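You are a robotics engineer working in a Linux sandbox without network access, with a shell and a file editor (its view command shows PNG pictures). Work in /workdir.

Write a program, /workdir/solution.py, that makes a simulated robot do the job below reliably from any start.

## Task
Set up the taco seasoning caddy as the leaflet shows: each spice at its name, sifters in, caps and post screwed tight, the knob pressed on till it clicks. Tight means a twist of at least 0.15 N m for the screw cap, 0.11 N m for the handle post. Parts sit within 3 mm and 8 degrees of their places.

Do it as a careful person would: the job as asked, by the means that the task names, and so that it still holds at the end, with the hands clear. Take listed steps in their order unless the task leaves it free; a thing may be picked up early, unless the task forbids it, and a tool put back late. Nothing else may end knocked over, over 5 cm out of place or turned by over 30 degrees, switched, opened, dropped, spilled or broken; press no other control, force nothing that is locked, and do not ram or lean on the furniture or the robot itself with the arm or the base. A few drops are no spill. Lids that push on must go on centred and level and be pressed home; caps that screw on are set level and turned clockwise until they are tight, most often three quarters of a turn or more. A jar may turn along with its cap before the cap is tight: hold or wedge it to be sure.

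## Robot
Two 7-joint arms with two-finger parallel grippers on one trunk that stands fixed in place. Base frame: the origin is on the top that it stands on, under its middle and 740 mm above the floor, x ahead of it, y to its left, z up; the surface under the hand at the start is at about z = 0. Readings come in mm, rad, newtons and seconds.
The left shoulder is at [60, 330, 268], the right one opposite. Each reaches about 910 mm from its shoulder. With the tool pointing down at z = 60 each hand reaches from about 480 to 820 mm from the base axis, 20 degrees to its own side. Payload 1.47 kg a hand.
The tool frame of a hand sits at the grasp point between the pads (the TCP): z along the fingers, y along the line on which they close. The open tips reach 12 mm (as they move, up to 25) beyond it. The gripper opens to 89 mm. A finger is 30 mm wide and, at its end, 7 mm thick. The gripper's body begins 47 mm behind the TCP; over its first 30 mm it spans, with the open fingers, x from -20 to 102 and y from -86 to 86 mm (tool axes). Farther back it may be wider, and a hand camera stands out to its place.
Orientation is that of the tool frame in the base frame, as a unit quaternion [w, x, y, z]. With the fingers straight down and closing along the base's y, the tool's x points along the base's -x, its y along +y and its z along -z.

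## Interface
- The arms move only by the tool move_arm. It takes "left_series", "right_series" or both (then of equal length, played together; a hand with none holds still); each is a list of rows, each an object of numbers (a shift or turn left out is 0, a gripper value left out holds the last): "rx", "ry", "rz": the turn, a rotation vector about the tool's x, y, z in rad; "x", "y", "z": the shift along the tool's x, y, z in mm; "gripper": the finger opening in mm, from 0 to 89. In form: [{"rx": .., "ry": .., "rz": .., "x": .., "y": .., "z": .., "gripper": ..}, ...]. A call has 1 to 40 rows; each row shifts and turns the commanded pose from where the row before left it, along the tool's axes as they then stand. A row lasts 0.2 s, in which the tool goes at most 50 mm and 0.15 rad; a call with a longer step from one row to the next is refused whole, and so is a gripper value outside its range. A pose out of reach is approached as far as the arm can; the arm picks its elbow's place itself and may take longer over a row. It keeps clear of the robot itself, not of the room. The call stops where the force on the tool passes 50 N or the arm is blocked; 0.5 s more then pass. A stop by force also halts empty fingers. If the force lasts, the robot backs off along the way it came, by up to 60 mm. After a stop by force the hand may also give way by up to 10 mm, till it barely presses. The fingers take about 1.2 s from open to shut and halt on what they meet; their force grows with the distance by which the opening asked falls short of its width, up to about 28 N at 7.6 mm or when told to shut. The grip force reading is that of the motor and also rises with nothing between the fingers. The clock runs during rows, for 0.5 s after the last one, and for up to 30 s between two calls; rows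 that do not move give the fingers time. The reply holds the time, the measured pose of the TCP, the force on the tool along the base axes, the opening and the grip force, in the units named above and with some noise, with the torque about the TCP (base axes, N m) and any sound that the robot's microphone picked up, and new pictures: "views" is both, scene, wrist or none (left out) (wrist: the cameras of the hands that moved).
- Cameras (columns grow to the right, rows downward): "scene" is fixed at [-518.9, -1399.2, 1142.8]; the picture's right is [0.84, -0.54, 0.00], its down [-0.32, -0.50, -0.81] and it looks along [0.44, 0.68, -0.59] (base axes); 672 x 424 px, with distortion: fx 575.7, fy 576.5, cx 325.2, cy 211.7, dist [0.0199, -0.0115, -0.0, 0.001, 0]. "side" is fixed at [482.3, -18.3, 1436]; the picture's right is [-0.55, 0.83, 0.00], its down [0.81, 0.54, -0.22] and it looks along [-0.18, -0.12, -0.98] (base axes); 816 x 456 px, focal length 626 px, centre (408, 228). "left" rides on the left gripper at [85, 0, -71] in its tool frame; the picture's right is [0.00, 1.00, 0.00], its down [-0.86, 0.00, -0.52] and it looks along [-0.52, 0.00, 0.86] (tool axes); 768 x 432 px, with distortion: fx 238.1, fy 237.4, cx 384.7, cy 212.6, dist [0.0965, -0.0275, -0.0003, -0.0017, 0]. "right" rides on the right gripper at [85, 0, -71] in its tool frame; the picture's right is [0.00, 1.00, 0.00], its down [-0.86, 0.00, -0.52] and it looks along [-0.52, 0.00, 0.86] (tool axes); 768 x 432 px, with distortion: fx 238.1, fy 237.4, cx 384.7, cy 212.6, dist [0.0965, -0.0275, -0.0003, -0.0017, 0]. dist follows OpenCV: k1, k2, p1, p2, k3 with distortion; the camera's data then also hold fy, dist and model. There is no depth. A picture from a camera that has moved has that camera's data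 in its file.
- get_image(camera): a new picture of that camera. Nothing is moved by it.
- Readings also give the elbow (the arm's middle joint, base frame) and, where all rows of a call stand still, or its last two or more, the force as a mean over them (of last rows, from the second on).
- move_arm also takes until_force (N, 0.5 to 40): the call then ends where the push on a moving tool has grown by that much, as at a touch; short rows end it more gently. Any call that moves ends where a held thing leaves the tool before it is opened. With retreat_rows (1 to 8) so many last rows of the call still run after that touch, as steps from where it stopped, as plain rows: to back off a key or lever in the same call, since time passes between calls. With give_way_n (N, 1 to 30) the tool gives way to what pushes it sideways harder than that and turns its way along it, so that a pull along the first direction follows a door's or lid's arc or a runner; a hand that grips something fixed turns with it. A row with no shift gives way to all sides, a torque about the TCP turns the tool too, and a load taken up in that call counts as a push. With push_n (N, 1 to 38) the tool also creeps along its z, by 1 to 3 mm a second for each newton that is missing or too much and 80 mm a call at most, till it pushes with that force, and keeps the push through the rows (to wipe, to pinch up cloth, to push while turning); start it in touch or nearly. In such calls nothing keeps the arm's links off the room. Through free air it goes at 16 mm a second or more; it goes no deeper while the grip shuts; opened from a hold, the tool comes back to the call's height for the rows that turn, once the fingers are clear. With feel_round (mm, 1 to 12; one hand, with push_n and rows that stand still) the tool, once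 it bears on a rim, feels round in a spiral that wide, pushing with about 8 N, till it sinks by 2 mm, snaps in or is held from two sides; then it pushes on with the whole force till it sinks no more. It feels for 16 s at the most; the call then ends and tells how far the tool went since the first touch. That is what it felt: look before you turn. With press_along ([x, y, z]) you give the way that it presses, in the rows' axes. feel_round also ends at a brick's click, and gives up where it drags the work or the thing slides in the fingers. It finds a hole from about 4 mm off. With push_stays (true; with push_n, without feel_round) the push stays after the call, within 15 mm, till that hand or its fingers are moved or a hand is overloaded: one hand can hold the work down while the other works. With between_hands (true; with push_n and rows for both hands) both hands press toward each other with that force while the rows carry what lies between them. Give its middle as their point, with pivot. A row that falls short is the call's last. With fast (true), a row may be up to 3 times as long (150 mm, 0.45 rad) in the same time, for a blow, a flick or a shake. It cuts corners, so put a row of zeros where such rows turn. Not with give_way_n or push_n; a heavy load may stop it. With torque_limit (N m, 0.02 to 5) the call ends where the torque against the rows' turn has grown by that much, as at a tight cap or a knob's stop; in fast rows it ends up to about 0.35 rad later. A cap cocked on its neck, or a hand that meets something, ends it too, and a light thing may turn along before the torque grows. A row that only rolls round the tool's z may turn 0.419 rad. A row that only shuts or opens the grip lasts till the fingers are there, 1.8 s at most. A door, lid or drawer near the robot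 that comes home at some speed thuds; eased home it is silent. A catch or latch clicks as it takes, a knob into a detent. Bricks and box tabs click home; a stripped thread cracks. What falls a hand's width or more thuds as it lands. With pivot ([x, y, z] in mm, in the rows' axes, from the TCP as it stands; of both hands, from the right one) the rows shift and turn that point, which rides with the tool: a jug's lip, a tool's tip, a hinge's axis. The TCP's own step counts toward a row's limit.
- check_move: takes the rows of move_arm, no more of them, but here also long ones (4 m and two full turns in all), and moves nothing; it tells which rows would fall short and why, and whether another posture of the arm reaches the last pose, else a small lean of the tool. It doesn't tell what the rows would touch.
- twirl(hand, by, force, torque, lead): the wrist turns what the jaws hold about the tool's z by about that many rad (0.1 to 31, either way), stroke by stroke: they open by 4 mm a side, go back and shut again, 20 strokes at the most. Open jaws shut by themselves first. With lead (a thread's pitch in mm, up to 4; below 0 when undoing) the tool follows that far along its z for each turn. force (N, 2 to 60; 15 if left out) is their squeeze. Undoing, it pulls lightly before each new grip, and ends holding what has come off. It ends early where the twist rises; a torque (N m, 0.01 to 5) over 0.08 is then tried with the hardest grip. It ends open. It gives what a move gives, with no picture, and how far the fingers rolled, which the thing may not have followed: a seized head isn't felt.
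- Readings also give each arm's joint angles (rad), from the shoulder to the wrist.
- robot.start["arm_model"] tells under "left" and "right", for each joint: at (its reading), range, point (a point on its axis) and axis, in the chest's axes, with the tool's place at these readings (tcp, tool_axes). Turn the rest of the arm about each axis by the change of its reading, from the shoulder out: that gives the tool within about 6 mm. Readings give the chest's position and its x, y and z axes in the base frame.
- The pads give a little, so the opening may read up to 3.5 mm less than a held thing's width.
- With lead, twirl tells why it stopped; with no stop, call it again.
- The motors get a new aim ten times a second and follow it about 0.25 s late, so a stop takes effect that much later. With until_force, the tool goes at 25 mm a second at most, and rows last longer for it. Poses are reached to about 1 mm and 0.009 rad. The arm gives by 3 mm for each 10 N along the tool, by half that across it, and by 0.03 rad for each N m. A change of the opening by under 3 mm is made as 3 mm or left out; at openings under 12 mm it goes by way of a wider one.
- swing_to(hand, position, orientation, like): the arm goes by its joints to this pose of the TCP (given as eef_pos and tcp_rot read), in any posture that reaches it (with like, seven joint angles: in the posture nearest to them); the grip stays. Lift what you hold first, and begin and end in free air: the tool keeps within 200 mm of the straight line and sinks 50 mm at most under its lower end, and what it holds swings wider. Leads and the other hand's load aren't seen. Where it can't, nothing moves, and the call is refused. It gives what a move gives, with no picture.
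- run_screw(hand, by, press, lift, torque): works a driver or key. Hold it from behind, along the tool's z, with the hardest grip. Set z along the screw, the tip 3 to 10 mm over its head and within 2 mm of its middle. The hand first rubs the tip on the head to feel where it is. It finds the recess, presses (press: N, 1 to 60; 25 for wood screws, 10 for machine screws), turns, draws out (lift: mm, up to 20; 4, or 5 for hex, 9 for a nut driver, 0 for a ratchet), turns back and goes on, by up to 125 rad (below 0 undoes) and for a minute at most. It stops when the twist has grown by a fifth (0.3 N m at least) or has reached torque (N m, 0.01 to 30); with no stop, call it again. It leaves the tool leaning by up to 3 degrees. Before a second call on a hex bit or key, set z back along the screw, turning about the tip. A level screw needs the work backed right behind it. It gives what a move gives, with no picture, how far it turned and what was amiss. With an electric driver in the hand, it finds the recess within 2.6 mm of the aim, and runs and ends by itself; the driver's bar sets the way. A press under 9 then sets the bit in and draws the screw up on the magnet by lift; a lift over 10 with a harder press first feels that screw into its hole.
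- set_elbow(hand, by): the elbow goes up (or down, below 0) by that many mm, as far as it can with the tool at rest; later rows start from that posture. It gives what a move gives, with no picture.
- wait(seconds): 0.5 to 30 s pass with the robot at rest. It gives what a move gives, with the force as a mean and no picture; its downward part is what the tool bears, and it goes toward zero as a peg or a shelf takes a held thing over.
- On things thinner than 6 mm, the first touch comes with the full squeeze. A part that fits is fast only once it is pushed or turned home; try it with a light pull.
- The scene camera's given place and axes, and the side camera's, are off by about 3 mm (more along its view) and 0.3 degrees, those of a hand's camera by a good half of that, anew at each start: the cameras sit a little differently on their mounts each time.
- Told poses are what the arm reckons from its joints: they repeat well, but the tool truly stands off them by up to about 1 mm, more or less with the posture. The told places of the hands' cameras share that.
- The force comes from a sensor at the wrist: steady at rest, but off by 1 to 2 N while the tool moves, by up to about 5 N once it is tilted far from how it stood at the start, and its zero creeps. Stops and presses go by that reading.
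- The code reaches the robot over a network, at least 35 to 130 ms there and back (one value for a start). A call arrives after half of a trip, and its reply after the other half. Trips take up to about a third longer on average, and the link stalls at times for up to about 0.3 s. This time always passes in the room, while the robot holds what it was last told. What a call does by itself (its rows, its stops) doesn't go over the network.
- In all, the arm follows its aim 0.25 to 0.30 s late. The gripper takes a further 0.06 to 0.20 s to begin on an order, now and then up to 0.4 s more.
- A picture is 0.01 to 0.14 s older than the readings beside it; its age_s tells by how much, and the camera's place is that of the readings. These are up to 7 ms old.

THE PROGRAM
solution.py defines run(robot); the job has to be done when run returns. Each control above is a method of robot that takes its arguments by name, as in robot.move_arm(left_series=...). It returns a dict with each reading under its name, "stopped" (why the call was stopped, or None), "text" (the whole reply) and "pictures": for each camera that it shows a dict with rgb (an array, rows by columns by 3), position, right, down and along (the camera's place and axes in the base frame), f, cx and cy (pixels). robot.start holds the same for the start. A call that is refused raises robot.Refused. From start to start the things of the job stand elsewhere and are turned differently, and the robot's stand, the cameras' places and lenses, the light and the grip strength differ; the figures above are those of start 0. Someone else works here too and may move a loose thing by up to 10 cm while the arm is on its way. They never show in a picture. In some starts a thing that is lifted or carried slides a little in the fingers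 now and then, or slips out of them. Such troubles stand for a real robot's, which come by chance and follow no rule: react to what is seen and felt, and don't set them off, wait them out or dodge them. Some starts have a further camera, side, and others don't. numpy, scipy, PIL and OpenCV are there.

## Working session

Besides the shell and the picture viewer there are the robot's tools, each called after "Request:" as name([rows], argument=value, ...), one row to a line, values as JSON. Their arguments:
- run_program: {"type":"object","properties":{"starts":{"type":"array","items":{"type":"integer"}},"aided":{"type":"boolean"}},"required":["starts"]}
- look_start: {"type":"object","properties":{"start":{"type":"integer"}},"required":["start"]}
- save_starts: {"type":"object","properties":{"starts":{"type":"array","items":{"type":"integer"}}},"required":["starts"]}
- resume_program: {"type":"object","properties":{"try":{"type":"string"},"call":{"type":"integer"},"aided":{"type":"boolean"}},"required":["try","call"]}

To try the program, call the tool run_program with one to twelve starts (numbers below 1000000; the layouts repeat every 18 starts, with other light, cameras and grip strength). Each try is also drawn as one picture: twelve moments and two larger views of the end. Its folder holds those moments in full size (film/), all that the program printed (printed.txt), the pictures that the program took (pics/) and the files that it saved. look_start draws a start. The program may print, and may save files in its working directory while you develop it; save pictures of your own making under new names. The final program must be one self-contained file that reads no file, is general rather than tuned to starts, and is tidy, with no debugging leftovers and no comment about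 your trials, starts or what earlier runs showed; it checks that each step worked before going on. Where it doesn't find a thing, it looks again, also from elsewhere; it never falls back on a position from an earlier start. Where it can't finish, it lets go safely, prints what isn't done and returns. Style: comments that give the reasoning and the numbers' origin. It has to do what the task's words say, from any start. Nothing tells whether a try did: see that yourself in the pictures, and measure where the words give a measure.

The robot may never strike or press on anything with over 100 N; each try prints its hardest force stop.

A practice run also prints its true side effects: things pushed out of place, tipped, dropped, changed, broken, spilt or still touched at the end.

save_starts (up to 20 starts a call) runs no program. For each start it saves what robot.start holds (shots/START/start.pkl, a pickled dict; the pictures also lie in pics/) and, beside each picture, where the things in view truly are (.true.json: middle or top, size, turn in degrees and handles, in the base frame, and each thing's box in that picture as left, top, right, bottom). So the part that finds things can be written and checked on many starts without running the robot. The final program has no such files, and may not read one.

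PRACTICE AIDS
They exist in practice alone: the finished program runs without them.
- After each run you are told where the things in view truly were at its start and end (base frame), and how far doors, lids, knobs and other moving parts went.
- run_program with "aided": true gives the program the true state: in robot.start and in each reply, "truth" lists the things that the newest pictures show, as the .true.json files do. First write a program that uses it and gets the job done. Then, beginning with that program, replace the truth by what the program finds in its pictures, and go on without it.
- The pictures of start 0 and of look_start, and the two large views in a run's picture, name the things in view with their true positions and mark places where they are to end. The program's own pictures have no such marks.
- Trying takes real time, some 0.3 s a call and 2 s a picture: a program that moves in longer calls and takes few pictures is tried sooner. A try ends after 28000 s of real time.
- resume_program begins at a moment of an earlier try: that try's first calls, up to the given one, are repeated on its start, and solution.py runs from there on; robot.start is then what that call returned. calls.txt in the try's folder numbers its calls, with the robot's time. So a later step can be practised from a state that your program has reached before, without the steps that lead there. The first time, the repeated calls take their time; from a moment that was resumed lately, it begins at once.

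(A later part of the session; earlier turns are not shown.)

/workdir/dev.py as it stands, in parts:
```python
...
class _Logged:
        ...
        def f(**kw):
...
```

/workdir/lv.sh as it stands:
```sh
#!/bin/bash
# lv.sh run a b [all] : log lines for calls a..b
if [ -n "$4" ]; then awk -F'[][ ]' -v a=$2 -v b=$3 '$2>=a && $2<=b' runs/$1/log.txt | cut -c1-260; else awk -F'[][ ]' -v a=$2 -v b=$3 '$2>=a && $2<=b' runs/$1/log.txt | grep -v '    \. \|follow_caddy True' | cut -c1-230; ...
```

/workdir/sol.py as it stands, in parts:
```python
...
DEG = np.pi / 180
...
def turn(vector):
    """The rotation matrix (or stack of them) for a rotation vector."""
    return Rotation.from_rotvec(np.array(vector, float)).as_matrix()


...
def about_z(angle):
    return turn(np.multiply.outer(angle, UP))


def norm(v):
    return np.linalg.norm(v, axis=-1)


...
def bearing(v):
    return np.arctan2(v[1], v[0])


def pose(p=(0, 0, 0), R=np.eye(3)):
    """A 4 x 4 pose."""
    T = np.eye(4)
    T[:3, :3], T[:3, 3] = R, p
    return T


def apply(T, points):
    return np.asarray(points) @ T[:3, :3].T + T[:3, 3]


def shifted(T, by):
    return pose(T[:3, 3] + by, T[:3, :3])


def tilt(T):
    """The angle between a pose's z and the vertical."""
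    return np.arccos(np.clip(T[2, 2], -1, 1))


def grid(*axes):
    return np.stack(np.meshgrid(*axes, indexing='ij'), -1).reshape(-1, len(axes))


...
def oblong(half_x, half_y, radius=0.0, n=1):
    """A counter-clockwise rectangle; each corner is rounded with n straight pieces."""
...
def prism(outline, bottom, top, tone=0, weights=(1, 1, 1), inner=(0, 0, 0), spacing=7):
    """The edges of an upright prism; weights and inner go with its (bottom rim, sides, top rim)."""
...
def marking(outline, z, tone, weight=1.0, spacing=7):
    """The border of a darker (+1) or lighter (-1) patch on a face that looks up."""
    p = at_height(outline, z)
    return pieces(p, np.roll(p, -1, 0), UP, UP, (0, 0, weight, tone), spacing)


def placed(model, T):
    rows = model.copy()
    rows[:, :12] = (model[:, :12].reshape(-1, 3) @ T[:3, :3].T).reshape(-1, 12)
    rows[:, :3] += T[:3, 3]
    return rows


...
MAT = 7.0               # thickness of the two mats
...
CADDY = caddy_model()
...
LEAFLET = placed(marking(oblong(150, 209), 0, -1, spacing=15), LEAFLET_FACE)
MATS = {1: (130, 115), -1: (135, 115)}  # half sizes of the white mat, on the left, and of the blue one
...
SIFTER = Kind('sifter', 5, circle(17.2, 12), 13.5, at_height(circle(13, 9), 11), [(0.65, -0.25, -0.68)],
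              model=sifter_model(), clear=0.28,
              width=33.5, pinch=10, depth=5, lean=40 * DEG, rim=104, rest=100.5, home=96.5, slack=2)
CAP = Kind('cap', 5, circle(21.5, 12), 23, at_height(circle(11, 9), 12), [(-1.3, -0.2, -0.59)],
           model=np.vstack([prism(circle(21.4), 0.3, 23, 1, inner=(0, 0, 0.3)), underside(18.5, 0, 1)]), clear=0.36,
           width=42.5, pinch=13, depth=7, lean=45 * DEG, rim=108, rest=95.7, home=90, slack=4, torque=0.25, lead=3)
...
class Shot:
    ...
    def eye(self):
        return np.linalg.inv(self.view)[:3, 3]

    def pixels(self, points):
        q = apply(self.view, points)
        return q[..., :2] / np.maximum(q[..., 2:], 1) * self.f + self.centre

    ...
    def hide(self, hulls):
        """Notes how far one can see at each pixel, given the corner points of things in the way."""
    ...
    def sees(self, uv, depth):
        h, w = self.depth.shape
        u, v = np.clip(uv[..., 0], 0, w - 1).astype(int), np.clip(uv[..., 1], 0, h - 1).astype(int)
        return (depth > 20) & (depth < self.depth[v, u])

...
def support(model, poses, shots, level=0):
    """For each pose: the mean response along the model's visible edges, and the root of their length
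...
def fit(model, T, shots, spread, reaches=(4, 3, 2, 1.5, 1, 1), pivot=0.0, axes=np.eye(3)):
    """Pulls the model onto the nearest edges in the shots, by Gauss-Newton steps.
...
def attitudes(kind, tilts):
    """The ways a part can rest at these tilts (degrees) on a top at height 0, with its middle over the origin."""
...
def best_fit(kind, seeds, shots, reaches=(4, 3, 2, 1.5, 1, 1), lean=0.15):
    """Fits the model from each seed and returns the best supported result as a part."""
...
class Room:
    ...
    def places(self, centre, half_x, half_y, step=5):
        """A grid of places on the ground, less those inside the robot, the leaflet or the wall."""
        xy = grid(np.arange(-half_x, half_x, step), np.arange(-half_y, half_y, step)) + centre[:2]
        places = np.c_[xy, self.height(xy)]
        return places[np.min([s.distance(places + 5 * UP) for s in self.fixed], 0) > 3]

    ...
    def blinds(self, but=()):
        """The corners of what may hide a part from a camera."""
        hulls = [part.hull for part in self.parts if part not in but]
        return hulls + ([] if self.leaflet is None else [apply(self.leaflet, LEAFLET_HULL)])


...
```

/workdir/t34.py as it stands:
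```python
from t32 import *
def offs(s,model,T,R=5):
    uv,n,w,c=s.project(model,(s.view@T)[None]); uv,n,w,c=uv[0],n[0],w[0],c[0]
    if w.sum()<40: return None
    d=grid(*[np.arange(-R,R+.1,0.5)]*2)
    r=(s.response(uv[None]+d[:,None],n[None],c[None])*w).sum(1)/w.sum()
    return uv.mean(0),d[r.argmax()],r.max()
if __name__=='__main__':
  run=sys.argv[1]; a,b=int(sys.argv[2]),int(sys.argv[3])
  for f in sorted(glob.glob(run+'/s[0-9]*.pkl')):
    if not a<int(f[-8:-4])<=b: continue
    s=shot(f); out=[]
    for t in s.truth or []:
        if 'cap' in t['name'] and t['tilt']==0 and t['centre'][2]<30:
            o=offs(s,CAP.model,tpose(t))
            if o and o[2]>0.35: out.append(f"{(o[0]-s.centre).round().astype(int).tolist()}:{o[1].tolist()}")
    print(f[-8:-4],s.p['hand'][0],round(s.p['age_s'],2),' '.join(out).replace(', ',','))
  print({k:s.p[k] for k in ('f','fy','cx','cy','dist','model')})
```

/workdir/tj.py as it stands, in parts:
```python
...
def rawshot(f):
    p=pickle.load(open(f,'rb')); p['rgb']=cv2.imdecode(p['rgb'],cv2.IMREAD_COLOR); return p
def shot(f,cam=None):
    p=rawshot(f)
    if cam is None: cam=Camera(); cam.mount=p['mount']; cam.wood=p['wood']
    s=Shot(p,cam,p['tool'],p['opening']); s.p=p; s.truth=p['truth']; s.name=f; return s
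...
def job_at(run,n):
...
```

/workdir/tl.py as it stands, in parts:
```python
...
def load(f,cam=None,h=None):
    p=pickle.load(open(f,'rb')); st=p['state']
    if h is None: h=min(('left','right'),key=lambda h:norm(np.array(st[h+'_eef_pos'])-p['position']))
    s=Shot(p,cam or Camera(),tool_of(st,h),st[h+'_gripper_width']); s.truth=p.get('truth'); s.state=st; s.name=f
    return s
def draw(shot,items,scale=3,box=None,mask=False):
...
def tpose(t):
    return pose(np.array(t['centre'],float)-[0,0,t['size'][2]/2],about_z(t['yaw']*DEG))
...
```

```bash
cd /workdir; cat > t38.py <<'E'
from t34 import *
def landmarks(room,shots,mode):
    out=[placed(CADDY,room.caddy),placed(LEAFLET,room.leaflet)]
    for side,m in room.mats.items():
        T=np.linalg.inv(m.inverse); T[2,3]=0
        model=prism(oblong(*MATS[side],12,2),0,MAT,0,(1,0,1),spacing=15) if mode else marking(oblong(*MATS[side], 12, 2), MAT, 0, spacing=15)
        T2=fit(model,T,shots,(3,3,0,0,0,.02))[0]
        if mode: print(side,T2[:2,3].round(1),support(model,T2[None],shots)[0].round(2),end=' ')
        out.append(placed(model,T2))
    return np.vstack(out)
def align(s,model,sp):
    change=fit(model,np.eye(4),[s],(0,)*6+sp,(4,3,2,1.5,1))[1]
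    s.told=np.linalg.inv(s.camera.mount)@change@s.view
if __name__=='__main__':
  run=sys.argv[1]; a,b=int(sys.argv[2]),int(sys.argv[3]); job,p=job_at(run,b)
  fs=sorted(glob.glob(run+'/s[0-9]*.pkl')); cams={}
  for h in ('left','right'):
    s=[shot(f) for f in fs[18:60] if pickle.load(open(f,'rb'))['hand']==h] or [shot(f) for f in fs if int(f[-8:-4])>a and pickle.load(open(f,'rb'))['hand']==h][:1]
    cams[h]=s[0].camera if s else None
  sv=[shot(f,cams[pickle.load(open(f,'rb'))['hand']]) for f in fs[:10]]
  shots=[shot(f) for f in fs if a<int(f[-8:-4])<=b]
  def score():
    tot=[]
    caps={tuple(t['centre']):t for s in shots for t in s.truth or [] if ('cap' in t['name'] or 'sifter' in t['name']) and t['tilt']==0 and t['centre'][2]<30}
    for t in caps.values():
        k=CAP if 'cap' in t['name'] else SIFTER
        q=best_fit(k,[tpose(t)],shots); tot.append(f'{q.quality:.2f}/{norm(q.centre-t["centre"]):.1f}')
    if '3010' in run and a>450:
        c=np.array((590,-233,17.)); seeds=[pose(c-R@SIFTER.middle,R) for R in [about_z(y*DEG)@turn((0,95*DEG,0)) for y in (70,90,110)]]
        q=best_fit(SIFTER,seeds,shots); tot.append(f'edge {q.quality:.2f} r{q.rating:.1f}')
    return ' '.join(tot)
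  for s in shots: s.hide(job.room.blinds([q for q in job.room.parts if q not in job.room.mounted])); s.t0=s.told
  print('plain',score())
  for mode in (0,1):
    lm=landmarks(job.room,sv,mode); print()
    for sp in ((0,0,0,.005,.005,.005),(1,1,1,.005,.005,.005),(2,2,2,.005,.005,.005)):
        for s in shots: s.told=s.t0; align(s,lm,sp)
        print(mode,sp[:1],score())
E
python3 t38.py runs/020_start3010 458 477;python3 t38.py runs/020_start3010 477 522; python3 t38.py runs/020_start3008 200 300
```

```text
plain 0.69/2.5 0.70/2.5 0.62/2.5 0.61/2.6 edge 0.22 r5.2

0 (0,) 0.70/2.4 0.69/2.4 0.64/2.4 0.64/2.1 edge 0.23 r5.4
0 (1,) 0.72/2.8 0.72/2.9 0.68/3.1 0.68/3.1 edge 0.25 r5.8
0 (2,) 0.71/2.9 0.72/3.0 0.68/3.3 0.69/3.3 edge 0.25 r5.7
1 [348.9 365.1] [0.54] -1 [ 351.9 -163. ] [0.47] 
1 (0,) 0.69/2.2 0.68/2.2 0.63/2.3 0.63/1.7 edge 0.25 r5.8
1 (1,) 0.68/2.8 0.66/2.7 0.66/3.2 0.64/3.1 edge 0.24 r5.7
1 (2,) 0.68/3.0 0.64/2.9 0.65/3.5 0.64/3.4 edge 0.24 r5.8
plain 0.55/2.0 0.58/2.7 0.55/2.5 0.54/3.1 edge 0.24 r6.9

0 (0,) 0.72/2.0 0.73/2.5 0.69/2.6 0.71/3.0 edge 0.33 r9.9
0 (1,) 0.71/2.6 0.70/3.0 0.66/3.0 0.65/3.3 edge 0.32 r9.6
0 (2,) 0.71/2.7 0.69/3.1 0.66/3.0 0.64/3.3 edge 0.31 r9.5
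1 [348.9 365.1] [0.54] -1 [ 351.9 -163. ] [0.47] 
1 (0,) 0.72/2.0 0.72/2.6 0.69/2.7 0.68/3.1 edge 0.32 r9.4
1 (1,) 0.70/2.6 0.70/3.2 0.66/3.2 0.64/3.6 edge 0.30 r9.0
1 (2,) 0.67/2.7 0.67/3.3 0.64/3.3 0.61/3.6 edge 0.30 r8.9
plain 0.36/0.5 0.48/0.8 0.51/0.2 0.65/1.0 0.72/1.0 0.72/0.7 0.64/0.7 0.70/0.6

0 (0,) 0.33/0.9 0.54/1.0 0.54/0.8 0.67/1.0 0.72/1.1 0.72/0.9 0.67/1.2 0.70/1.1
0 (1,) 0.35/1.5 0.52/1.1 0.54/1.0 0.67/1.1 0.72/1.5 0.70/1.4 0.67/1.1 0.68/1.8
0 (2,) 0.35/1.4 0.52/1.1 0.54/1.0 0.67/1.1 0.72/1.5 0.69/1.5 0.67/1.1 0.67/1.9
1 [350.8 264.9] [0.51] -1 [ 349.6 -264.2] [0.5] 
1 (0,) 0.33/1.6 0.53/1.3 0.53/1.0 0.67/0.9 0.71/1.2 0.70/1.3 0.63/2.0 0.68/1.6
1 (1,) 0.35/0.9 0.51/1.0 0.53/0.8 0.65/1.0 0.69/1.4 0.65/1.3 0.63/1.5 0.62/1.9
1 (2,) 0.34/0.7 0.50/1.0 0.53/0.8 0.65/1.0 0.68/1.4 0.64/1.3 0.63/1.4 0.60/1.9
```

```bash
cd /workdir; cat > t33.py <<'E'
from t32 import *
run='runs/020_start3010'; c=np.array((590,-233,17.)); ims=[]
for a,b in ((458,477),(477,522)):
    job,p=job_at(run,b)
    shots=[shot(f) for f in sorted(glob.glob(run+'/s[0-9]*.pkl')) if a<int(f[-8:-4])<=b]
    for s in shots: s.hide(job.room.blinds([q for q in job.room.parts if norm(q.centre-c)<15]))
    seeds=[]
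    for yaw,x,y,z in grid((80,90,100),np.arange(-4,9,2),np.arange(-4,7,2),(-2,0,2)):
        R=about_z(yaw*DEG)@turn((0,95*DEG,0)); seeds.append(pose(c+(x,y,z)-R@SIFTER.middle,R))
    seeds=np.array(seeds); m,r=support(SIFTER.model,seeds,shots); i=np.argsort(-m)[:5]; print(m[i], 'level1',np.prod(support(SIFTER.model,seeds[i],shots,1),0))
    q=best_fit(SIFTER,seeds[i],shots); print(q.centre,tilt(q.T)/DEG,bearing(q.T[:,2])/DEG,q.quality,q.rating)
    ss=sorted([s for s in shots if s.sees(s.pixels(c),100)],key=lambda s:norm(s.eye-c))[:6]
    ims.append(np.hstack([cv2.resize(draw(s,[(SIFTER.model,q.T)],5,(c,35)),(260,260)) for s in ss]+[np.zeros((260,260,3),np.uint8)]*(6-len(ss))))
    for tl in ((90,),(67,)):
        ways=attitudes(SIFTER,tl); pl=job.room.places(c+1,25,25)
        poses=np.concatenate([np.array([shifted(w,p) for p in pl]) for w in ways]); sc=np.prod(support(SIFTER.model,poses,shots,1),0)
        for k in np.argsort(-sc)[:5]: print(tl,apply(poses[k],SIFTER.middle).round(),round(bearing(poses[k][:,2])/DEG),sc[k].round(1))
cv2.imwrite('tmp/a.png',np.vstack(ims))
E
python3 t33.py
```

```text
[0.21691056 0.2017017  0.19457808 0.18747572 0.18602689] level1 [7.46246057 6.69864665 6.96782004 6.24982042 7.03695365]
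[ 592.1910534  -230.66687269   18.25687625] 94.39530380928385 100.10802081054051 0.214275195153058 5.3078408814376
(90,) [ 591. -232.   17.] -80 5.7
(90,) [ 591. -232.   17.] -120 5.7
(90,) [ 596. -227.   17.] 100 5.5
(90,) [ 591. -227.   17.] -100 5.3
(90,) [ 591. -227.   17.] 100 5.3
(67,) [ 591. -232.   18.] -100 7.7
(67,) [ 591. -232.   18.] -120 7.2
(67,) [ 591. -227.   18.] -80 6.7
(67,) [ 591. -227.   18.] 100 6.6
(67,) [ 591. -222.   18.] 120 6.6
[0.2431821  0.23494191 0.23435889 0.22440874 0.22428806] level1 [11.20293256 11.18353216 11.13952486 10.59328903 10.48879767]
[ 592.66116312 -230.46600655   17.74916049] 97.55774785635371 101.39751708067342 0.2515591578951098 7.425852203701465
(90,) [ 591. -227.   17.] 120 10.6
(90,) [ 591. -232.   17.] 100 9.7
(90,) [ 591. -227.   17.] 100 8.9
(90,) [ 591. -232.   17.] 120 8.5
(90,) [ 591. -227.   17.] 140 8.3
(67,) [ 586. -227.   18.] 120 9.5
(67,) [ 591. -227.   18.] 120 9.2
(67,) [ 586. -227.   18.] 100 9.2
(67,) [ 586. -222.   18.] 120 8.9
(67,) [ 586. -222.   18.] 140 8.9
```

View /workdir/tmp/a.png

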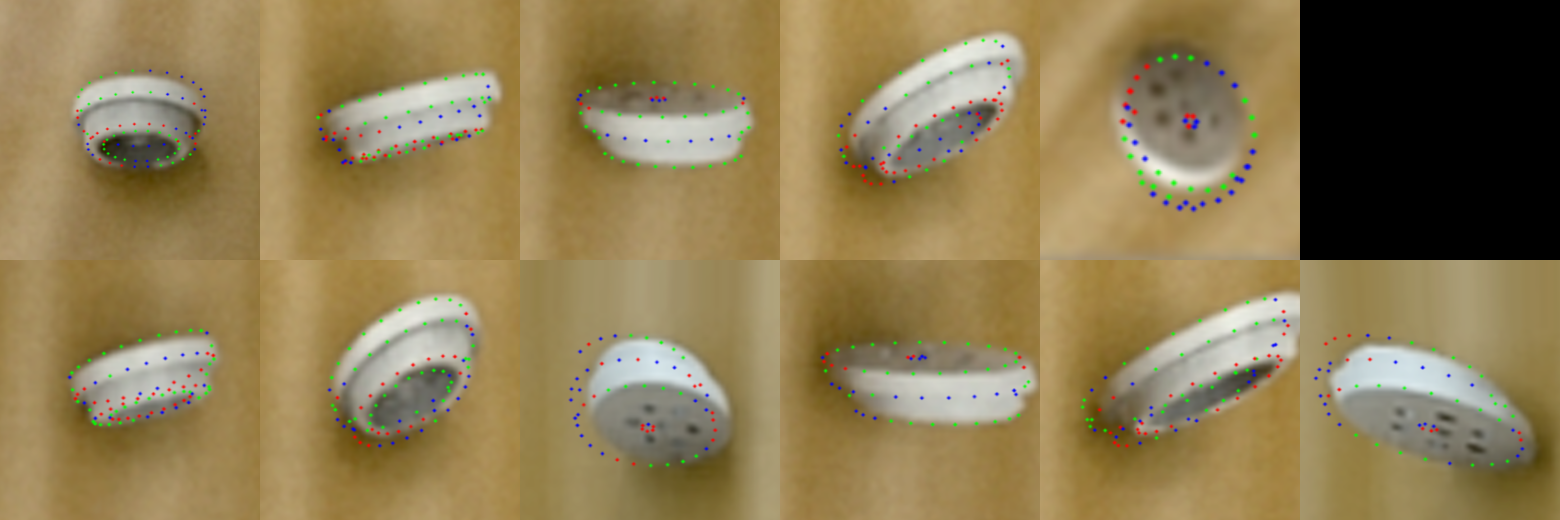

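```bash
cd /workdir; grep -h "refit sifter.*tilt \(6\|7\|8\|9\|1[0-9]\)[0-9]\.[0-9] q" runs/01[89]*/log.txt runs/020*/log.txt -H | cut -c1-150; echo; cat t22.py; ls -d runs/01[4-9]* runs/020*; du -sh runs; df -h /workdir | tail -1
```

```text
runs/020_start3001/log.txt:[433 711s] refit sifter [221.9 -46.3   6.8] tilt 180.0 q 0.56 last 0.51 err [-1.1 -1.3 -0.2] sifter tilt 180 
runs/020_start3001/log.txt:[436 715s] refit sifter [222.  -46.3   6.8] tilt 180.0 q 0.47 last 0.32 err [-1.  -1.3 -0.2] sifter tilt 180 
runs/020_start3001/log.txt:[465 778s] refit sifter [ 608.9 -417.2    6.8] tilt 180.0 q 0.41 last 0.36 err [-0.1 -0.2 -0.2] sifter tilt 180 
runs/020_start3001/log.txt:[468 782s] refit sifter [ 609.1 -417.3    6.8] tilt 180.0 q 0.39 last 0.20 err [ 0.1 -0.3 -0.2] sifter tilt 180 
runs/020_start3001/log.txt:[504 862s] refit sifter [ 616.1 -397.7    6.8] tilt 180.0 q 0.45 last 0.39 err [ 0.1  0.3 -0.2] sifter tilt 180 
runs/020_start3001/log.txt:[507 865s] refit sifter [ 616.1 -398.1    6.8] tilt 180.0 q 0.38 last 0.21 err [ 0.1 -0.1 -0.2] sifter tilt 180 
runs/020_start3001/log.txt:[542 945s] refit sifter [ 547.1 -414.7    6.8] tilt 180.0 q 0.41 last 0.41 err [ 0.1  0.3 -0.2] sifter tilt 180 
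runs/020_start3001/log.txt:[545 950s] refit sifter [ 547.7 -416.1    6.8] tilt 180.0 q 0.38 last 0.15 err [ 0.7 -1.1 -0.2] sifter tilt 180 
runs/020_start3005/log.txt:[351 626s] refit sifter [449.5  -9.8  28.8] tilt 180.0 q 0.54 last 0.48 err [ 0.5 -0.8 -0.2] sifter tilt 180 
runs/020_start3005/log.txt:[354 630s] refit sifter [449.6  -9.7  28.8] tilt 180.0 q 0.47 last 0.19 err [ 0.6 -0.7 -0.2] sifter tilt 180 
runs/020_start3005/log.txt:[412 740s] refit sifter [ 587.2 -317.9    6.8] tilt 180.0 q 0.42 last 0.41  
runs/020_start3005/log.txt:[415 745s] refit sifter [ 587.3 -318.5    6.8] tilt 180.0 q 0.37 last 0.14  
runs/020_start3005/log.txt:[445 811s] refit sifter [ 585.7 -316.    17.2] tilt 90.0 q 0.45 last 0.39 err [-0.3 -1.   0.2] sifter tilt 95 
runs/020_start3005/log.txt:[448 815s] refit sifter [ 586.  -315.9   17.2] tilt 90.0 q 0.50 last 0.37 err [-0.  -0.9  0.2] sifter tilt 95 
runs/020_start3010/log.txt:[360 672s] refit sifter [404.2   7.5  28.8] tilt 180.0 q 0.48 last 0.42 err [ 1.2  1.5 -0.2] sifter tilt 180 
runs/020_start3010/log.txt:[365 677s] refit sifter [403.6   7.8  28.8] tilt 180.0 q 0.48 last 0.42 err [ 0.6  1.8 -0.2] sifter tilt 180 
runs/020_start3010/log.txt:[368 681s] refit sifter [403.5   7.7  28.8] tilt 180.0 q 0.44 last 0.34 err [ 0.5  1.7 -0.2] sifter tilt 180 
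runs/020_start3010/log.txt:[448 832s] refit sifter [ 561.6 -164.4    6.8] tilt 180.0 q 0.43 last 0.38 err [ 0.6 -0.4 -0.2] sifter tilt 180 
runs/020_start3010/log.txt:[451 836s] refit sifter [ 562.1 -165.     6.8] tilt 180.0 q 0.39 last 0.07 err [ 1.1 -1.  -0.2] sifter tilt 180 

from tj import *
def marks(run):
    m={}
    for l in open(run+'/log.txt'):
        x=re.match(r'\[(\d+) \d+s\] (SCAN|VIEWS|ENDVIEWS) (\w+)',l)
        if x: m[x.group(3),x.group(2)]=int(x.group(1))
    return m
def data(r,h,which='all'):
    run=f'runs/019_start{r}'; m=marks(run); a,b,c=m[h,'SCAN'],m[h,'VIEWS'],m[h,'ENDVIEWS']
    job,p=job_at(run,c); cam=Camera(); cam.mount=p['mount']; cam.wood=p['wood']
    shots=[shot(f,cam) for f in sorted(glob.glob(run+'/s[0-9]*.pkl')) if a<int(f[-8:-4])<=(b if which=='scan' else c)]
    truth={t['name']+str(np.round(t['centre'])):t for s in shots for t in s.truth}
    return job,shots,truth
def report(job,truth,kinds):
    out=[]; used=set()
    for n,t in truth.items():
        k=[k for k in kinds if {'shaker':'shaker','sifter':'sifter','cap':'cap','post':'post','knob':'knob'}[k.name] in n]
        if not k or 'caddy' in n: continue
        k=k[0]; c=[p for p in job.room.parts if p.kind is k]
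        p=min(c,key=lambda p:norm(p.centre-t['centre'])) if c else None
        d=norm(p.centre-t['centre']) if p else 999
        tl=tilt(p.T)/DEG if p else 0
        ok=d<6 and abs(tl-abs(t['tilt']))<15 and (k is not SHAKER or p.name.lower() in n)
        if d<15: used.add(p)
        out.append(f"{n[:4]}/{t['tilt']}:"+(f"ok(r{p.rating:.0f}q{p.quality*100:.0f})" if ok else f"BAD[{np.round(t['centre']).astype(int).tolist()} d{d:.0f}"+(f" {p.name[:4]} tilt{tl:.0f} r{p.rating:.0f}q{p.quality*100:.0f}]" if d<15 else ']')))
    out+=[f"EXTRA[{p.name[:4]}{p.centre.round().astype(int).tolist()}/{tilt(p.T)/DEG:.0f} r{p.rating:.0f}q{p.quality*100:.0f}]" for p in job.room.parts if p.kind in kinds and p not in used]
    return ' '.join(out)
if __name__=='__main__':
  for r in sys.argv[2:]:
    for h,kinds,side in (('left',(SHAKER,POST),1),('right',(SIFTER,CAP,KNOB),-1))[int(os.environ.get('A',0)):]:
        job,shots,truth=data(r,h,sys.argv[1]); t=time.time()
        job.scout.take_stock(shots,kinds,[side]); print(r,h,len(shots),f'{time.time()-t:.0f}s',report(job,truth,kinds),flush=True)
runs/014_start1
runs/014_start4
runs/014_start6
runs/015_start0
runs/015_start10
runs/015_start11
runs/015_start2
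runs/015_start5
runs/015_start7
runs/015_start8
runs/015_start9
runs/016_start0
runs/016_start3
runs/016_start5
runs/016_start7
runs/016_start8
runs/017_start6
runs/018_start0
runs/018_start1009
runs/018_start1010
runs/018_start1012
runs/018_start1015
runs/018_start3
runs/018_start8
runs/019_start18
runs/019_start20
runs/019_start2003
runs/019_start2004
runs/019_start2008
runs/019_start2013
runs/019_start27
runs/020_start27
runs/020_start3001
runs/020_start3003
runs/020_start3005
runs/020_start3008
runs/020_start3010
runs/020_start3013
6.8G	runs
/dev/vda        252G  8.3G   73G  11% /
```

```bash
cd /workdir; ./lv.sh 020_start3001 425 600 | grep -v "^the\|seat look" | cut -c1-150; ./lv.sh 020_start3005 340 460 | grep "choose\|take_hold" | cut -c1-150
```

```text
[429 677s] take_stock sift[222,-45,7]/177/r8 cap[383,-365,20]/2/r17 cap[448,-290,20]/1/r15 cap[383,-290,20]/1/r14 cap[480,-373,19]/0/r14 cap[356,-485,
[429 677s] choose == sifter of OREGANO: sifter [222.2 -45.5   7.4] right at [221.3 -44.9  26.1] yaw 149 slant 3 play 14 straight False 
[433 711s] refit sifter [221.9 -46.3   6.8] tilt 180.0 q 0.56 last 0.51 err [-1.1 -1.3 -0.2] sifter tilt 180 
[436 715s] refit sifter [222.  -46.3   6.8] tilt 180.0 q 0.47 last 0.32 err [-1.  -1.3 -0.2] sifter tilt 180 
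[437 716s] take_hold sifter foot [-8.8  0.  11.8] lean 179.9 
[439 718s] check_hold foot [-8.8  0.  10.1] q 0.33 err [-0.2 -0.4  2.3] sifter tilt 180 
[443 732s] TROUBLE in advance the sifter was set down for a better grasp
[461 751s] take_stock sift[609,-417,8]/178/r9 cap[383,-364,19]/4/r15 cap[481,-373,18]/0/r14 cap[383,-289,19]/3/r14 cap[448,-289,19]/2/r13 cap[356,-485
[461 751s] choose == sifter of OREGANO: sifter [ 609.  -416.6    7.6] right at [ 608.8 -422.2   29.9] yaw -84 slant 41 play 14 straight False 
[465 778s] refit sifter [ 608.9 -417.2    6.8] tilt 180.0 q 0.41 last 0.36 err [-0.1 -0.2 -0.2] sifter tilt 180 
[468 782s] refit sifter [ 609.1 -417.3    6.8] tilt 180.0 q 0.39 last 0.20 err [ 0.1 -0.3 -0.2] sifter tilt 180 
[469 784s] take_hold sifter foot [ 6.7  0.  14.5] lean 144.9 
[471 785s] check_hold foot [ 6.2  0.  13.9] q 0.29 err [ 0.2 -0.1  1.1] sifter tilt 180 
[475 797s] TROUBLE in advance the sifter was set down for a better grasp
[500 827s] take_stock sift[616,-398,8]/177/r13 cap[383,-365,18]/1/r19 cap[448,-289,18]/1/r18 cap[480,-373,18]/1/r17 cap[383,-290,18]/1/r17 cap[356,-48
[500 827s] choose == sifter of OREGANO: sifter [ 616.4 -397.9    7.8] right at [ 616.1 -401.8   30.4] yaw -82 slant 37 play 14 straight False 
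[504 862s] refit sifter [ 616.1 -397.7    6.8] tilt 180.0 q 0.45 last 0.39 err [ 0.1  0.3 -0.2] sifter tilt 180 
[507 865s] refit sifter [ 616.1 -398.1    6.8] tilt 180.0 q 0.38 last 0.21 err [ 0.1 -0.1 -0.2] sifter tilt 180 
[508 868s] take_hold sifter foot [ 7.1 -0.  14.5] lean 144.8 
[510 869s] check_hold foot [ 6.6  0.  13.7] q 0.29 err [0.1 0.4 1.4] sifter tilt 180 
[514 882s] TROUBLE in advance the sifter was set down for a better grasp
[538 911s] take_stock sift[547,-415,7]/178/r11 cap[383,-365,19]/3/r19 cap[448,-289,19]/1/r18 cap[480,-373,18]/1/r17 cap[383,-290,19]/2/r17 cap[356,-48
[538 911s] choose == sifter of OREGANO: sifter [ 547.2 -414.8    7.3] right at [ 548.8 -420.3   29.6] yaw -70 slant 41 play 14 straight False 
[542 945s] refit sifter [ 547.1 -414.7    6.8] tilt 180.0 q 0.41 last 0.41 err [ 0.1  0.3 -0.2] sifter tilt 180 
[545 950s] refit sifter [ 547.7 -416.1    6.8] tilt 180.0 q 0.38 last 0.15 err [ 0.7 -1.1 -0.2] sifter tilt 180 
[546 952s] take_hold sifter foot [ 7.7  0.  13.7] lean 145.1 
[548 953s] check_hold foot [ 7.2  0.  13. ] q 0.27 err [ 0.3 -1.   1.7] sifter tilt 180 
[552 965s] TROUBLE in advance the sifter was set down for a better grasp
[574 989s] take_stock sift[603,-448,7]/1/r16 cap[383,-365,19]/2/r19 cap[383,-290,19]/1/r17 cap[448,-290,19]/1/r17 cap[480,-374,18]/1/r17 cap[356,-486,
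[574 989s] choose == sifter of OREGANO: sifter [ 603.2 -448.5    6.6] right at [ 602.9 -448.7   29.3] yaw -75 slant 1 play 14 straight True 
[578 1022s] refit sifter [ 603.3 -448.9    6.8] tilt 0.0 q 0.71 last 0.66 err [ 0.3  0.1 -0.2] sifter tilt 0 
[581 1026s] refit sifter [ 603.4 -448.7    6.8] tilt 0.0 q 0.66 last 0.54 err [ 0.4  0.3 -0.2] sifter tilt 0 
[582 1028s] take_hold sifter foot [-0.9  0.  29.5] lean 0.1 
[584 1029s] check_hold foot [-0.9  0.  29.5] q 0.45 err [-0.3 -0.3  0. ] sifter tilt 0 
[586 1038s] check_hold foot [-0.9  0.  29.5] q 0.41 err [-0.  -0.7 -0.5] sifter tilt 0 
[588 1041s] insert sifter foot at [ 0.1  0.1 -0.9] (1.3s)
[593 1046s] seat inspect new sifter off [ 0.4  0.2 -1.4] tilt 0.6 q 0.67 rating 12.3 n 2 err [-0.5 -0.3 -0.2] sifter tilt 0
[599 1058s] choose == cap of CHILLI: cap [ 383.2 -364.8   18.7] right at [ 382.8 -365.4   36.8] yaw -75 slant 2 play 14 straight True 
[347 592s] choose == sifter of OREGANO: sifter [449.2  -9.5  29.2] right at [462.   -7.6  48.6] yaw 8 slant 1 play 14 straight False 
[355 631s] take_hold sifter foot [-12.4  -0.   12.7] lean 179.9 
[383 668s] choose == sifter of GARLIC: sifter [ 176.5 -171.2    6. ] right at [ 176.5 -165.8   30.5] yaw 90 slant 14 play 14 straight True 
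[391 707s] take_hold sifter foot [ 2.3  0.  31.5] lean -14.8 
[408 735s] choose == sifter of OREGANO: sifter [ 587.5 -318.1    7. ] right at [ 587.5 -323.5   29.3] yaw -89 slant 41 play 14 straight False 
[416 746s] take_hold sifter foot [ 6.8  0.  14.1] lean 144.9 
[441 782s] choose == sifter of OREGANO: sifter [ 586.2 -316.1   17.6] right at [ 584.6 -306.4   35.7] yaw 100 slant 20 play 14 straight False 
[449 817s] take_hold sifter foot [-9.8  0.  22.8] lean 69.8 
```

```bash
cd /workdir; for r in "471 476" "510 515" "548 553"; do ./lv.sh 020_start3001 $r all | cut -c1-170; done; ./lv.sh 020_start3005 418 423 all | cut -c1-170; python3 - <<'E'
from tj import *
for run,n in (('020_start3001',478),('020_start3001',517),('020_start3001',555),('020_start3005',425),('020_start3010',461)):
    p=rawshot(f'runs/{run}/s{n:04d}.pkl'); T=p['tool']
    print(run,n,'slant',180-tilt(T)/DEG,'dir',T[:3,2].round(2),[(q[2]@[0,0,6.75,1],tilt(q[2])/DEG) for q in p['parts'] if q[0]=='sifter' and not q[3]],[(t['centre'],t['tilt']) for t in p['truth'] if 'sifter' in t['name'] and t['centre'][2]<50])
E
```

```text
[471 785s] check_hold foot [ 6.2  0.  13.9] q 0.29 err [ 0.2 -0.1  1.1] sifter tilt 180 
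[472 793s]    . r move_ 33  [597.8, -435.5, 47.3] F [-0.8, -0.2, -2.4] w 34.0 j3,7 [1.133, -1.646] 
[473 795s]    . r move_ 7 {'until_force': 3} [597.9, -436.0, 26.7] F [-1.1, -0.5, -1.3] w 34.0 j3,7 [1.1, -1.669] stopped in row 6 (right hand): TOUCH
[474 796s]    . r move_ 1  [597.9, -436.0, 26.6] F [-0.6, -0.1, -2.2] w 42.8 j3,7 [1.1, -1.669] 
[475 797s]    . r move_ 4  [575.4, -474.5, 58.8] F [-0.8, -0.1, -2.4] w 42.8 j3,7 [1.154, -1.679] 
[475 797s] TROUBLE in advance the sifter was set down for a better grasp
[476 798s]    . r move_ 1  [575.4, -475.4, 58.6] F [-0.8, -0.2, -2.2] w 54.8 j3,7 [1.152, -1.681] 
[510 869s] check_hold foot [ 6.6  0.  13.7] q 0.29 err [0.1 0.4 1.4] sifter tilt 180 
[511 878s]    . r move_ 40  [551.8, -457.9, 47.3] F [-0.4, 0.7, -0.6] w 34.5 j3,7 [0.791, -2.201] 
[512 880s]    . r move_ 7 {'until_force': 3} [552.1, -458.2, 26.9] F [-0.5, 0.5, 0.2] w 34.5 j3,7 [0.771, -2.215] stopped in row 6 (right hand): TOUCH
[513 881s]    . r move_ 1  [552.1, -458.1, 26.8] F [-0.3, 0.8, -0.7] w 42.8 j3,7 [0.771, -2.215] 
[514 882s]    . r move_ 4  [560.3, -501.8, 58.4] F [-0.3, 0.6, -0.9] w 42.8 j3,7 [0.761, -2.208] 
[514 882s] TROUBLE in advance the sifter was set down for a better grasp
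[515 884s]    . r move_ 1  [560.3, -501.8, 58.3] F [-0.2, 0.7, -0.7] w 54.8 j3,7 [0.761, -2.208] 
[548 953s] check_hold foot [ 7.2  0.  13. ] q 0.27 err [ 0.3 -1.   1.7] sifter tilt 180 
[549 961s]    . r move_ 35  [604.4, -438.3, 46.8] F [-0.6, 0.1, -1.6] w 34.0 j3,7 [0.939, -1.965] 
[550 963s]    . r move_ 7 {'until_force': 3} [604.3, -438.3, 26.6] F [-0.8, -0.3, -0.3] w 34.0 j3,7 [0.915, -1.983] stopped in row 6 (right hand): TOUCH
[551 964s]    . r move_ 1  [604.2, -438.3, 26.6] F [-0.3, 0.1, -1.4] w 42.8 j3,7 [0.915, -1.983] 
[552 965s]    . r move_ 4  [596.3, -482.2, 58.2] F [-0.4, 0.3, -1.6] w 42.8 j3,7 [0.922, -1.984] 
[552 965s] TROUBLE in advance the sifter was set down for a better grasp
[553 966s]    . r move_ 1  [596.5, -482.5, 58.2] F [-0.3, 0.1, -1.6] w 54.8 j3,7 [0.922, -1.984] 
[418 747s] check_hold foot [ 6.4  0.  13.5] q 0.27 err [-0.2 -0.8  0.8] sifter tilt 180 
[419 756s]    . r move_ 40  [590.4, -338.4, 46.8] F [1.4, 0.1, 0.6] w 34.4 j3,7 [0.962, -2.004] 
[420 758s]    . r move_ 7 {'until_force': 3} [591.0, -338.2, 26.5] F [1.5, 0.0, 1.0] w 34.4 j3,7 [0.937, -2.021] stopped in row 6 (right hand): TOUCH
[421 759s]    . r move_ 1  [591.0, -338.1, 26.5] F [1.5, 0.1, 0.7] w 42.8 j3,7 [0.937, -2.021] 
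[422 762s]    . r move_ 4  [598.9, -382.2, 57.4] F [1.5, 0.0, 0.5] w 42.8 j3,7 [0.941, -2.025] 
[422 762s] TROUBLE in advance the sifter was set down for a better grasp
[423 763s]    . r move_ 1  [599.0, -382.1, 58.4] F [1.4, 0.1, 0.6] w 54.8 j3,7 [0.941, -2.023] 
020_start3001 478 slant 54.82669582967668 dir [ 0.41  0.71 -0.58] [(array([ 608.79346718, -417.25550665,   23.76427145,    1.        ]), np.float64(90.11874714219007))] [([616.0, -398.0, 7.0], 180)]
020_start3001 517 slant 54.69218295285812 dir [-0.14  0.8  -0.58] [(array([ 548.30664461, -436.80188925,   24.38239241,    1.        ]), np.float64(89.94736495422981))] [([547.0, -415.0, 7.0], 180)]
020_start3001 555 slant 55.05975359074277 dir [ 0.14  0.81 -0.57] [(array([ 608.02649597, -417.032977  ,   25.09039431,    1.        ]), np.float64(89.97611897015182))] [([603.0, -449.0, 7.0], 0)]
020_start3005 425 slant 54.94138008240556 dir [-0.14  0.81 -0.57] [(array([ 587.27624659, -317.07190713,   23.97766756,    1.        ]), np.float64(90.00380077115054))] [([586.0, -315.0, 17.0], 95)]
020_start3010 461 slant 54.76414933391007 dir [-0.14  0.8  -0.58] [(array([ 591.96806843, -232.6593794 ,   24.80738509,    1.        ]), np.float64(89.99960478715974))] [([590.0, -233.0, 17.0], 95)]
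```

```bash
cd /workdir; cat > t39.py <<'E'
# list of take_stock shot groups in the logged runs
from tj import *
def groups(run):
    fs=sorted(glob.glob(run+'/s[0-9]*.pkl')); ns=[int(f[-8:-4]) for f in fs]; out=[]; last=None
    for l in open(run+'/log.txt'):
        m=re.match(r'\[(\d+) \d+s\] (TROUBLE|take_stock|choose NONE|DROPPED)',l)
        if not m: continue
        n=int(m.group(1))
        if m.group(2)=='take_stock':
            if last is not None and n>last: out.append((run,last,n,[f for f,k in zip(fs,ns) if last<k<=n]))
        last=n
    return out
def allgroups(): return [g for r in sorted(glob.glob('runs/018*')+glob.glob('runs/019_start[12]?')+glob.glob('runs/020*')) for g in groups(r)]
def truths(fs):
    tr={}
    for f in fs:
        for t in pickle.load(open(f,'rb'))['truth'] or []: tr[t['name']+str(np.round(np.array(t['centre'])/4))]=t
    return list(tr.values())
if __name__=='__main__':
    for run,a,b,fs in allgroups():
        odd=[(t['name'][:8],np.round(t['centre']).astype(int).tolist(),t['tilt']) for t in truths(fs) if abs(t['tilt'])>25 and 'leaf' not in t['name']]
        print(run[5:],a,b,len(fs),str(odd).replace(' ','')[:150])
E
python3 t39.py
```

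```text
018_start0 72 96 9 [('chillis',[532,62,21],90),('cuminsh',[178,-258,21],90)]
018_start0 150 172 9 [('chillis',[408,14,28],90),('cuminsh',[178,-258,21],90)]
018_start1009 53 75 9 []
018_start1009 128 150 9 [('sifteri',[409,-306,14],180)]
018_start1009 210 232 9 [('sifteri',[406,-310,14],180),('screwca',[421,-283,32],135)]
018_start1009 266 288 9 [('sifteri',[406,-310,14],180),('screwca',[422,-282,31],134)]
018_start1009 329 349 9 [('sifteri',[406,-311,14],180),('screwca',[421,-282,30],130),('handlep',[133,438,11],90),('handlep',[134,438,11],90)]
018_start1009 362 382 9 [('sifteri',[406,-311,14],180),('screwca',[421,-282,30],130),('handlep',[546,290,11],90)]
018_start1009 395 417 9 [('sifteri',[406,-311,14],180),('screwca',[421,-282,30],130),('handlep',[569,334,11],90)]
018_start1009 430 451 9 [('sifteri',[406,-311,14],180),('screwca',[421,-282,30],130)]
018_start1009 492 514 9 [('sifteri',[369,-296,14],180),('screwca',[420,-282,29],135)]
018_start1009 514 560 22 [('sifteri',[369,-296,14],180),('screwca',[420,-282,29],135)]
018_start1009 560 582 9 [('sifteri',[369,-296,14],180),('screwca',[420,-282,29],135)]
018_start1009 582 628 22 [('sifteri',[369,-296,14],180),('screwca',[420,-282,29],135)]
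018_start1009 628 651 9 [('sifteri',[369,-296,14],180),('screwca',[420,-282,29],135)]
018_start1009 651 697 22 [('sifteri',[369,-296,14],180),('screwca',[420,-282,29],135)]
018_start1010 52 74 9 [('chillis',[347,197,28],90)]
018_start1010 107 130 9 []
018_start1010 140 160 9 [('chillis',[538,269,21],90)]
018_start1010 173 195 9 [('chillis',[348,217,28],90)]
018_start1010 202 224 9 [('chillis',[414,240,28],90)]
018_start1010 224 269 22 [('chillis',[414,240,28],90)]
018_start1010 269 289 9 [('chillis',[414,240,28],90)]
018_start1010 289 334 22 [('chillis',[414,240,28],90)]
018_start1012 52 74 9 [('paprika',[406,433,30],90),('handlep',[416,360,18],90)]
018_start1012 95 140 22 [('paprika',[406,433,30],90),('handlep',[416,360,18],90)]
018_start1012 140 156 7 [('paprika',[406,433,30],90),('handlep',[416,360,18],90)]
018_start1012 156 201 22 [('paprika',[406,433,30],90),('handlep',[416,360,18],90)]
018_start1012 201 217 7 [('paprika',[406,433,30],90),('handlep',[416,360,18],90)]
018_start1012 217 262 22 [('paprika',[406,433,30],90),('handlep',[416,360,18],90)]
018_start1015 52 74 9 [('paprika',[306,336,51],38)]
018_start1015 84 107 8 [('paprika',[306,336,51],38)]
018_start1015 114 136 9 [('paprika',[306,336,51],38)]
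018_start3 135 157 9 [('cuminsh',[414,221,28],90)]
018_start3 170 192 9 []
018_start3 244 266 9 []
018_start3 400 422 9 []
018_start3 488 510 9 []
018_start8 133 150 7 [('chillis',[571,230,21],90)]
018_start8 154 171 7 [('chillis',[540,174,21],90)]
018_start8 189 205 7 []
019_start18 122 169 22 [('chillis',[532,62,21],90)]
019_start18 183 204 10 [('chillis',[407,14,28],90)]
019_start18 218 241 10 []
019_start18 518 541 10 [('screwca',[538,-499,22],90)]
019_start20 420 444 10 [('handlep',[569,367,11],90)]
019_start20 454 478 10 [('handlep',[552,365,11],90)]
019_start20 491 512 10 []
019_start27 49 74 10 []
019_start27 164 186 10 [('chillis',[187,99,21],90)]
019_start27 200 224 10 []
019_start27 300 323 10 []
019_start27 595 615 9 [('handlep',[324,-23,45],79)]
019_start27 615 660 22 [('handlep',[324,-23,45],79)]
019_start27 660 681 10 [('handlep',[324,-23,45],79)]
019_start27 681 726 22 [('handlep',[324,-23,45],79)]
019_start27 731 754 10 [('handlep',[324,-23,45],79)]
019_start27 754 799 22 [('handlep',[324,-23,45],79)]
019_start27 799 820 10 [('handlep',[324,-23,45],79)]
019_start27 820 865 22 [('handlep',[324,-23,45],79)]
019_start27 865 886 10 [('handlep',[324,-23,45],79)]
019_start27 886 931 22 [('handlep',[324,-23,45],79)]
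020_start27 435 457 9 []
020_start3001 128 149 10 []
020_start3001 160 181 10 [('oregano',[281,47,21],90)]
020_start3001 188 211 10 [('oregano',[281,47,21],90)]
020_start3001 218 241 10 [('oregano',[281,47,21],90)]
020_start3001 255 273 8 []
020_start3001 408 429 10 [('sifteri',[223,-45,7],180)]
020_start3001 443 461 8 [('sifteri',[609,-417,7],180)]
020_start3001 475 500 10 [('sifteri',[616,-398,7],180)]
020_start3001 514 538 10 [('sifteri',[547,-415,7],180)]
020_start3001 552 574 9 []
020_start3001 793 816 10 []
020_start3003 44 65 10 []
020_start3003 76 97 10 [('chillis',[200,311,21],90)]
020_start3003 150 171 10 [('chillis',[200,311,21],90),('oregano',[417,342,25],90)]
020_start3003 207 231 10 [('oregano',[417,342,25],90)]
020_start3003 252 297 22 [('oregano',[417,342,25],90)]
020_start3003 309 333 10 [('oregano',[471,311,21],90)]
020_start3003 347 366 9 [('oregano',[570,514,21],90)]
020_start3003 427 448 10 [('sifteri',[404,75,7],180)]
020_start3005 51 72 10 [('chillis',[274,-43,53],111)]
020_start3005 88 106 8 []
020_start3005 111 132 10 []
020_start3005 326 347 10 [('sifteri',[449,-9,29],180)]
020_start3005 361 383 9 []
020_start3005 422 441 8 [('sifteri',[586,-315,17],95)]
020_start3005 455 478 10 []
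020_start3005 574 595 10 [('screwca',[192,-197,12],180)]
020_start3005 669 693 10 [('screwca',[554,-255,22],90)]
020_start3005 707 730 10 []
020_start3005 770 794 10 []
020_start3005 805 826 10 [('handlep',[357,21,47],94)]
020_start3005 826 871 22 [('handlep',[357,21,47],94)]
020_start3005 886 907 10 [('handlep',[355,21,47],91)]
020_start3005 921 942 10 [('handlep',[355,21,47],91)]
020_start3005 953 979 10 [('handlep',[567,-298,11],90)]
020_start3005 1001 1022 10 [('handlep',[567,-298,11],90)]
020_start3005 1043 1064 10 [('handlep',[567,-298,11],90)]
020_start3005 1068 1091 10 [('handlep',[567,-298,11],90)]
020_start3005 1095 1118 10 [('handlep',[567,-298,11],90)]
020_start3005 1118 1163 22 [('handlep',[567,-298,11],90)]
020_start3005 1163 1184 10 [('handlep',[567,-298,11],90)]
020_start3005 1190 1209 9 [('handlep',[567,-298,11],90)]
020_start3005 1209 1254 22 [('handlep',[567,-298,11],90)]
020_start3005 1254 1275 10 [('handlep',[567,-298,11],90)]
020_start3005 1275 1320 22 [('handlep',[567,-298,11],90)]
020_start3008 86 107 10 []
020_start3008 160 183 10 [('cuminsh',[92,-184,21],90)]
020_start3008 183 228 22 [('cuminsh',[92,-184,21],90)]
020_start3008 234 253 8 [('cuminsh',[51,-159,21],90)]
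020_start3008 258 279 10 [('cuminsh',[51,-159,21],90)]
020_start3008 279 324 22 [('cuminsh',[51,-159,21],90)]
020_start3008 325 346 10 [('cuminsh',[51,-159,21],90)]
020_start3008 346 391 22 [('cuminsh',[51,-159,21],90)]
020_start3008 393 413 10 [('cuminsh',[51,-159,21],90)]
020_start3008 413 458 22 [('cuminsh',[51,-159,21],90)]
020_start3008 460 480 10 [('cuminsh',[51,-159,21],90)]
020_start3008 480 525 22 [('cuminsh',[51,-159,21],90)]
020_start3008 527 547 10 [('cuminsh',[51,-159,21],90)]
020_start3008 547 592 22 [('cuminsh',[51,-159,21],90)]
020_start3008 594 614 10 [('cuminsh',[51,-159,21],90)]
020_start3008 614 659 22 [('cuminsh',[51,-159,21],90)]
020_start3008 659 680 10 [('cuminsh',[51,-159,21],90)]
020_start3008 680 725 22 [('cuminsh',[51,-159,21],90)]
020_start3008 725 746 10 [('cuminsh',[51,-159,21],90)]
020_start3008 746 791 22 [('cuminsh',[51,-159,21],90)]
020_start3010 51 72 10 [('chillis',[365,220,44],39)]
020_start3010 104 125 10 [('chillis',[365,220,44],39)]
020_start3010 129 152 10 [('chillis',[365,220,44],39)]
020_start3010 204 229 9 [('chillis',[365,220,44],39)]
020_start3010 308 329 10 [('sifteri',[403,6,29],180)]
020_start3010 372 394 9 [('sifteri',[561,-164,7],180)]
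020_start3010 458 477 8 [('sifteri',[590,-233,17],95)]
020_start3010 477 522 22 [('sifteri',[590,-233,17],95)]
020_start3010 522 543 10 [('sifteri',[590,-233,17],95)]
020_start3010 543 588 22 [('sifteri',[590,-233,17],95)]
020_start3010 588 609 10 [('sifteri',[590,-233,17],95)]
020_start3010 609 654 22 [('sifteri',[590,-233,17],95)]
020_start3010 654 675 10 [('sifteri',[590,-233,17],95)]
020_start3010 675 720 22 [('sifteri',[590,-233,17],95)]
020_start3013 51 74 10 []
020_start3013 106 129 10 []
020_start3013 356 379 10 []
```

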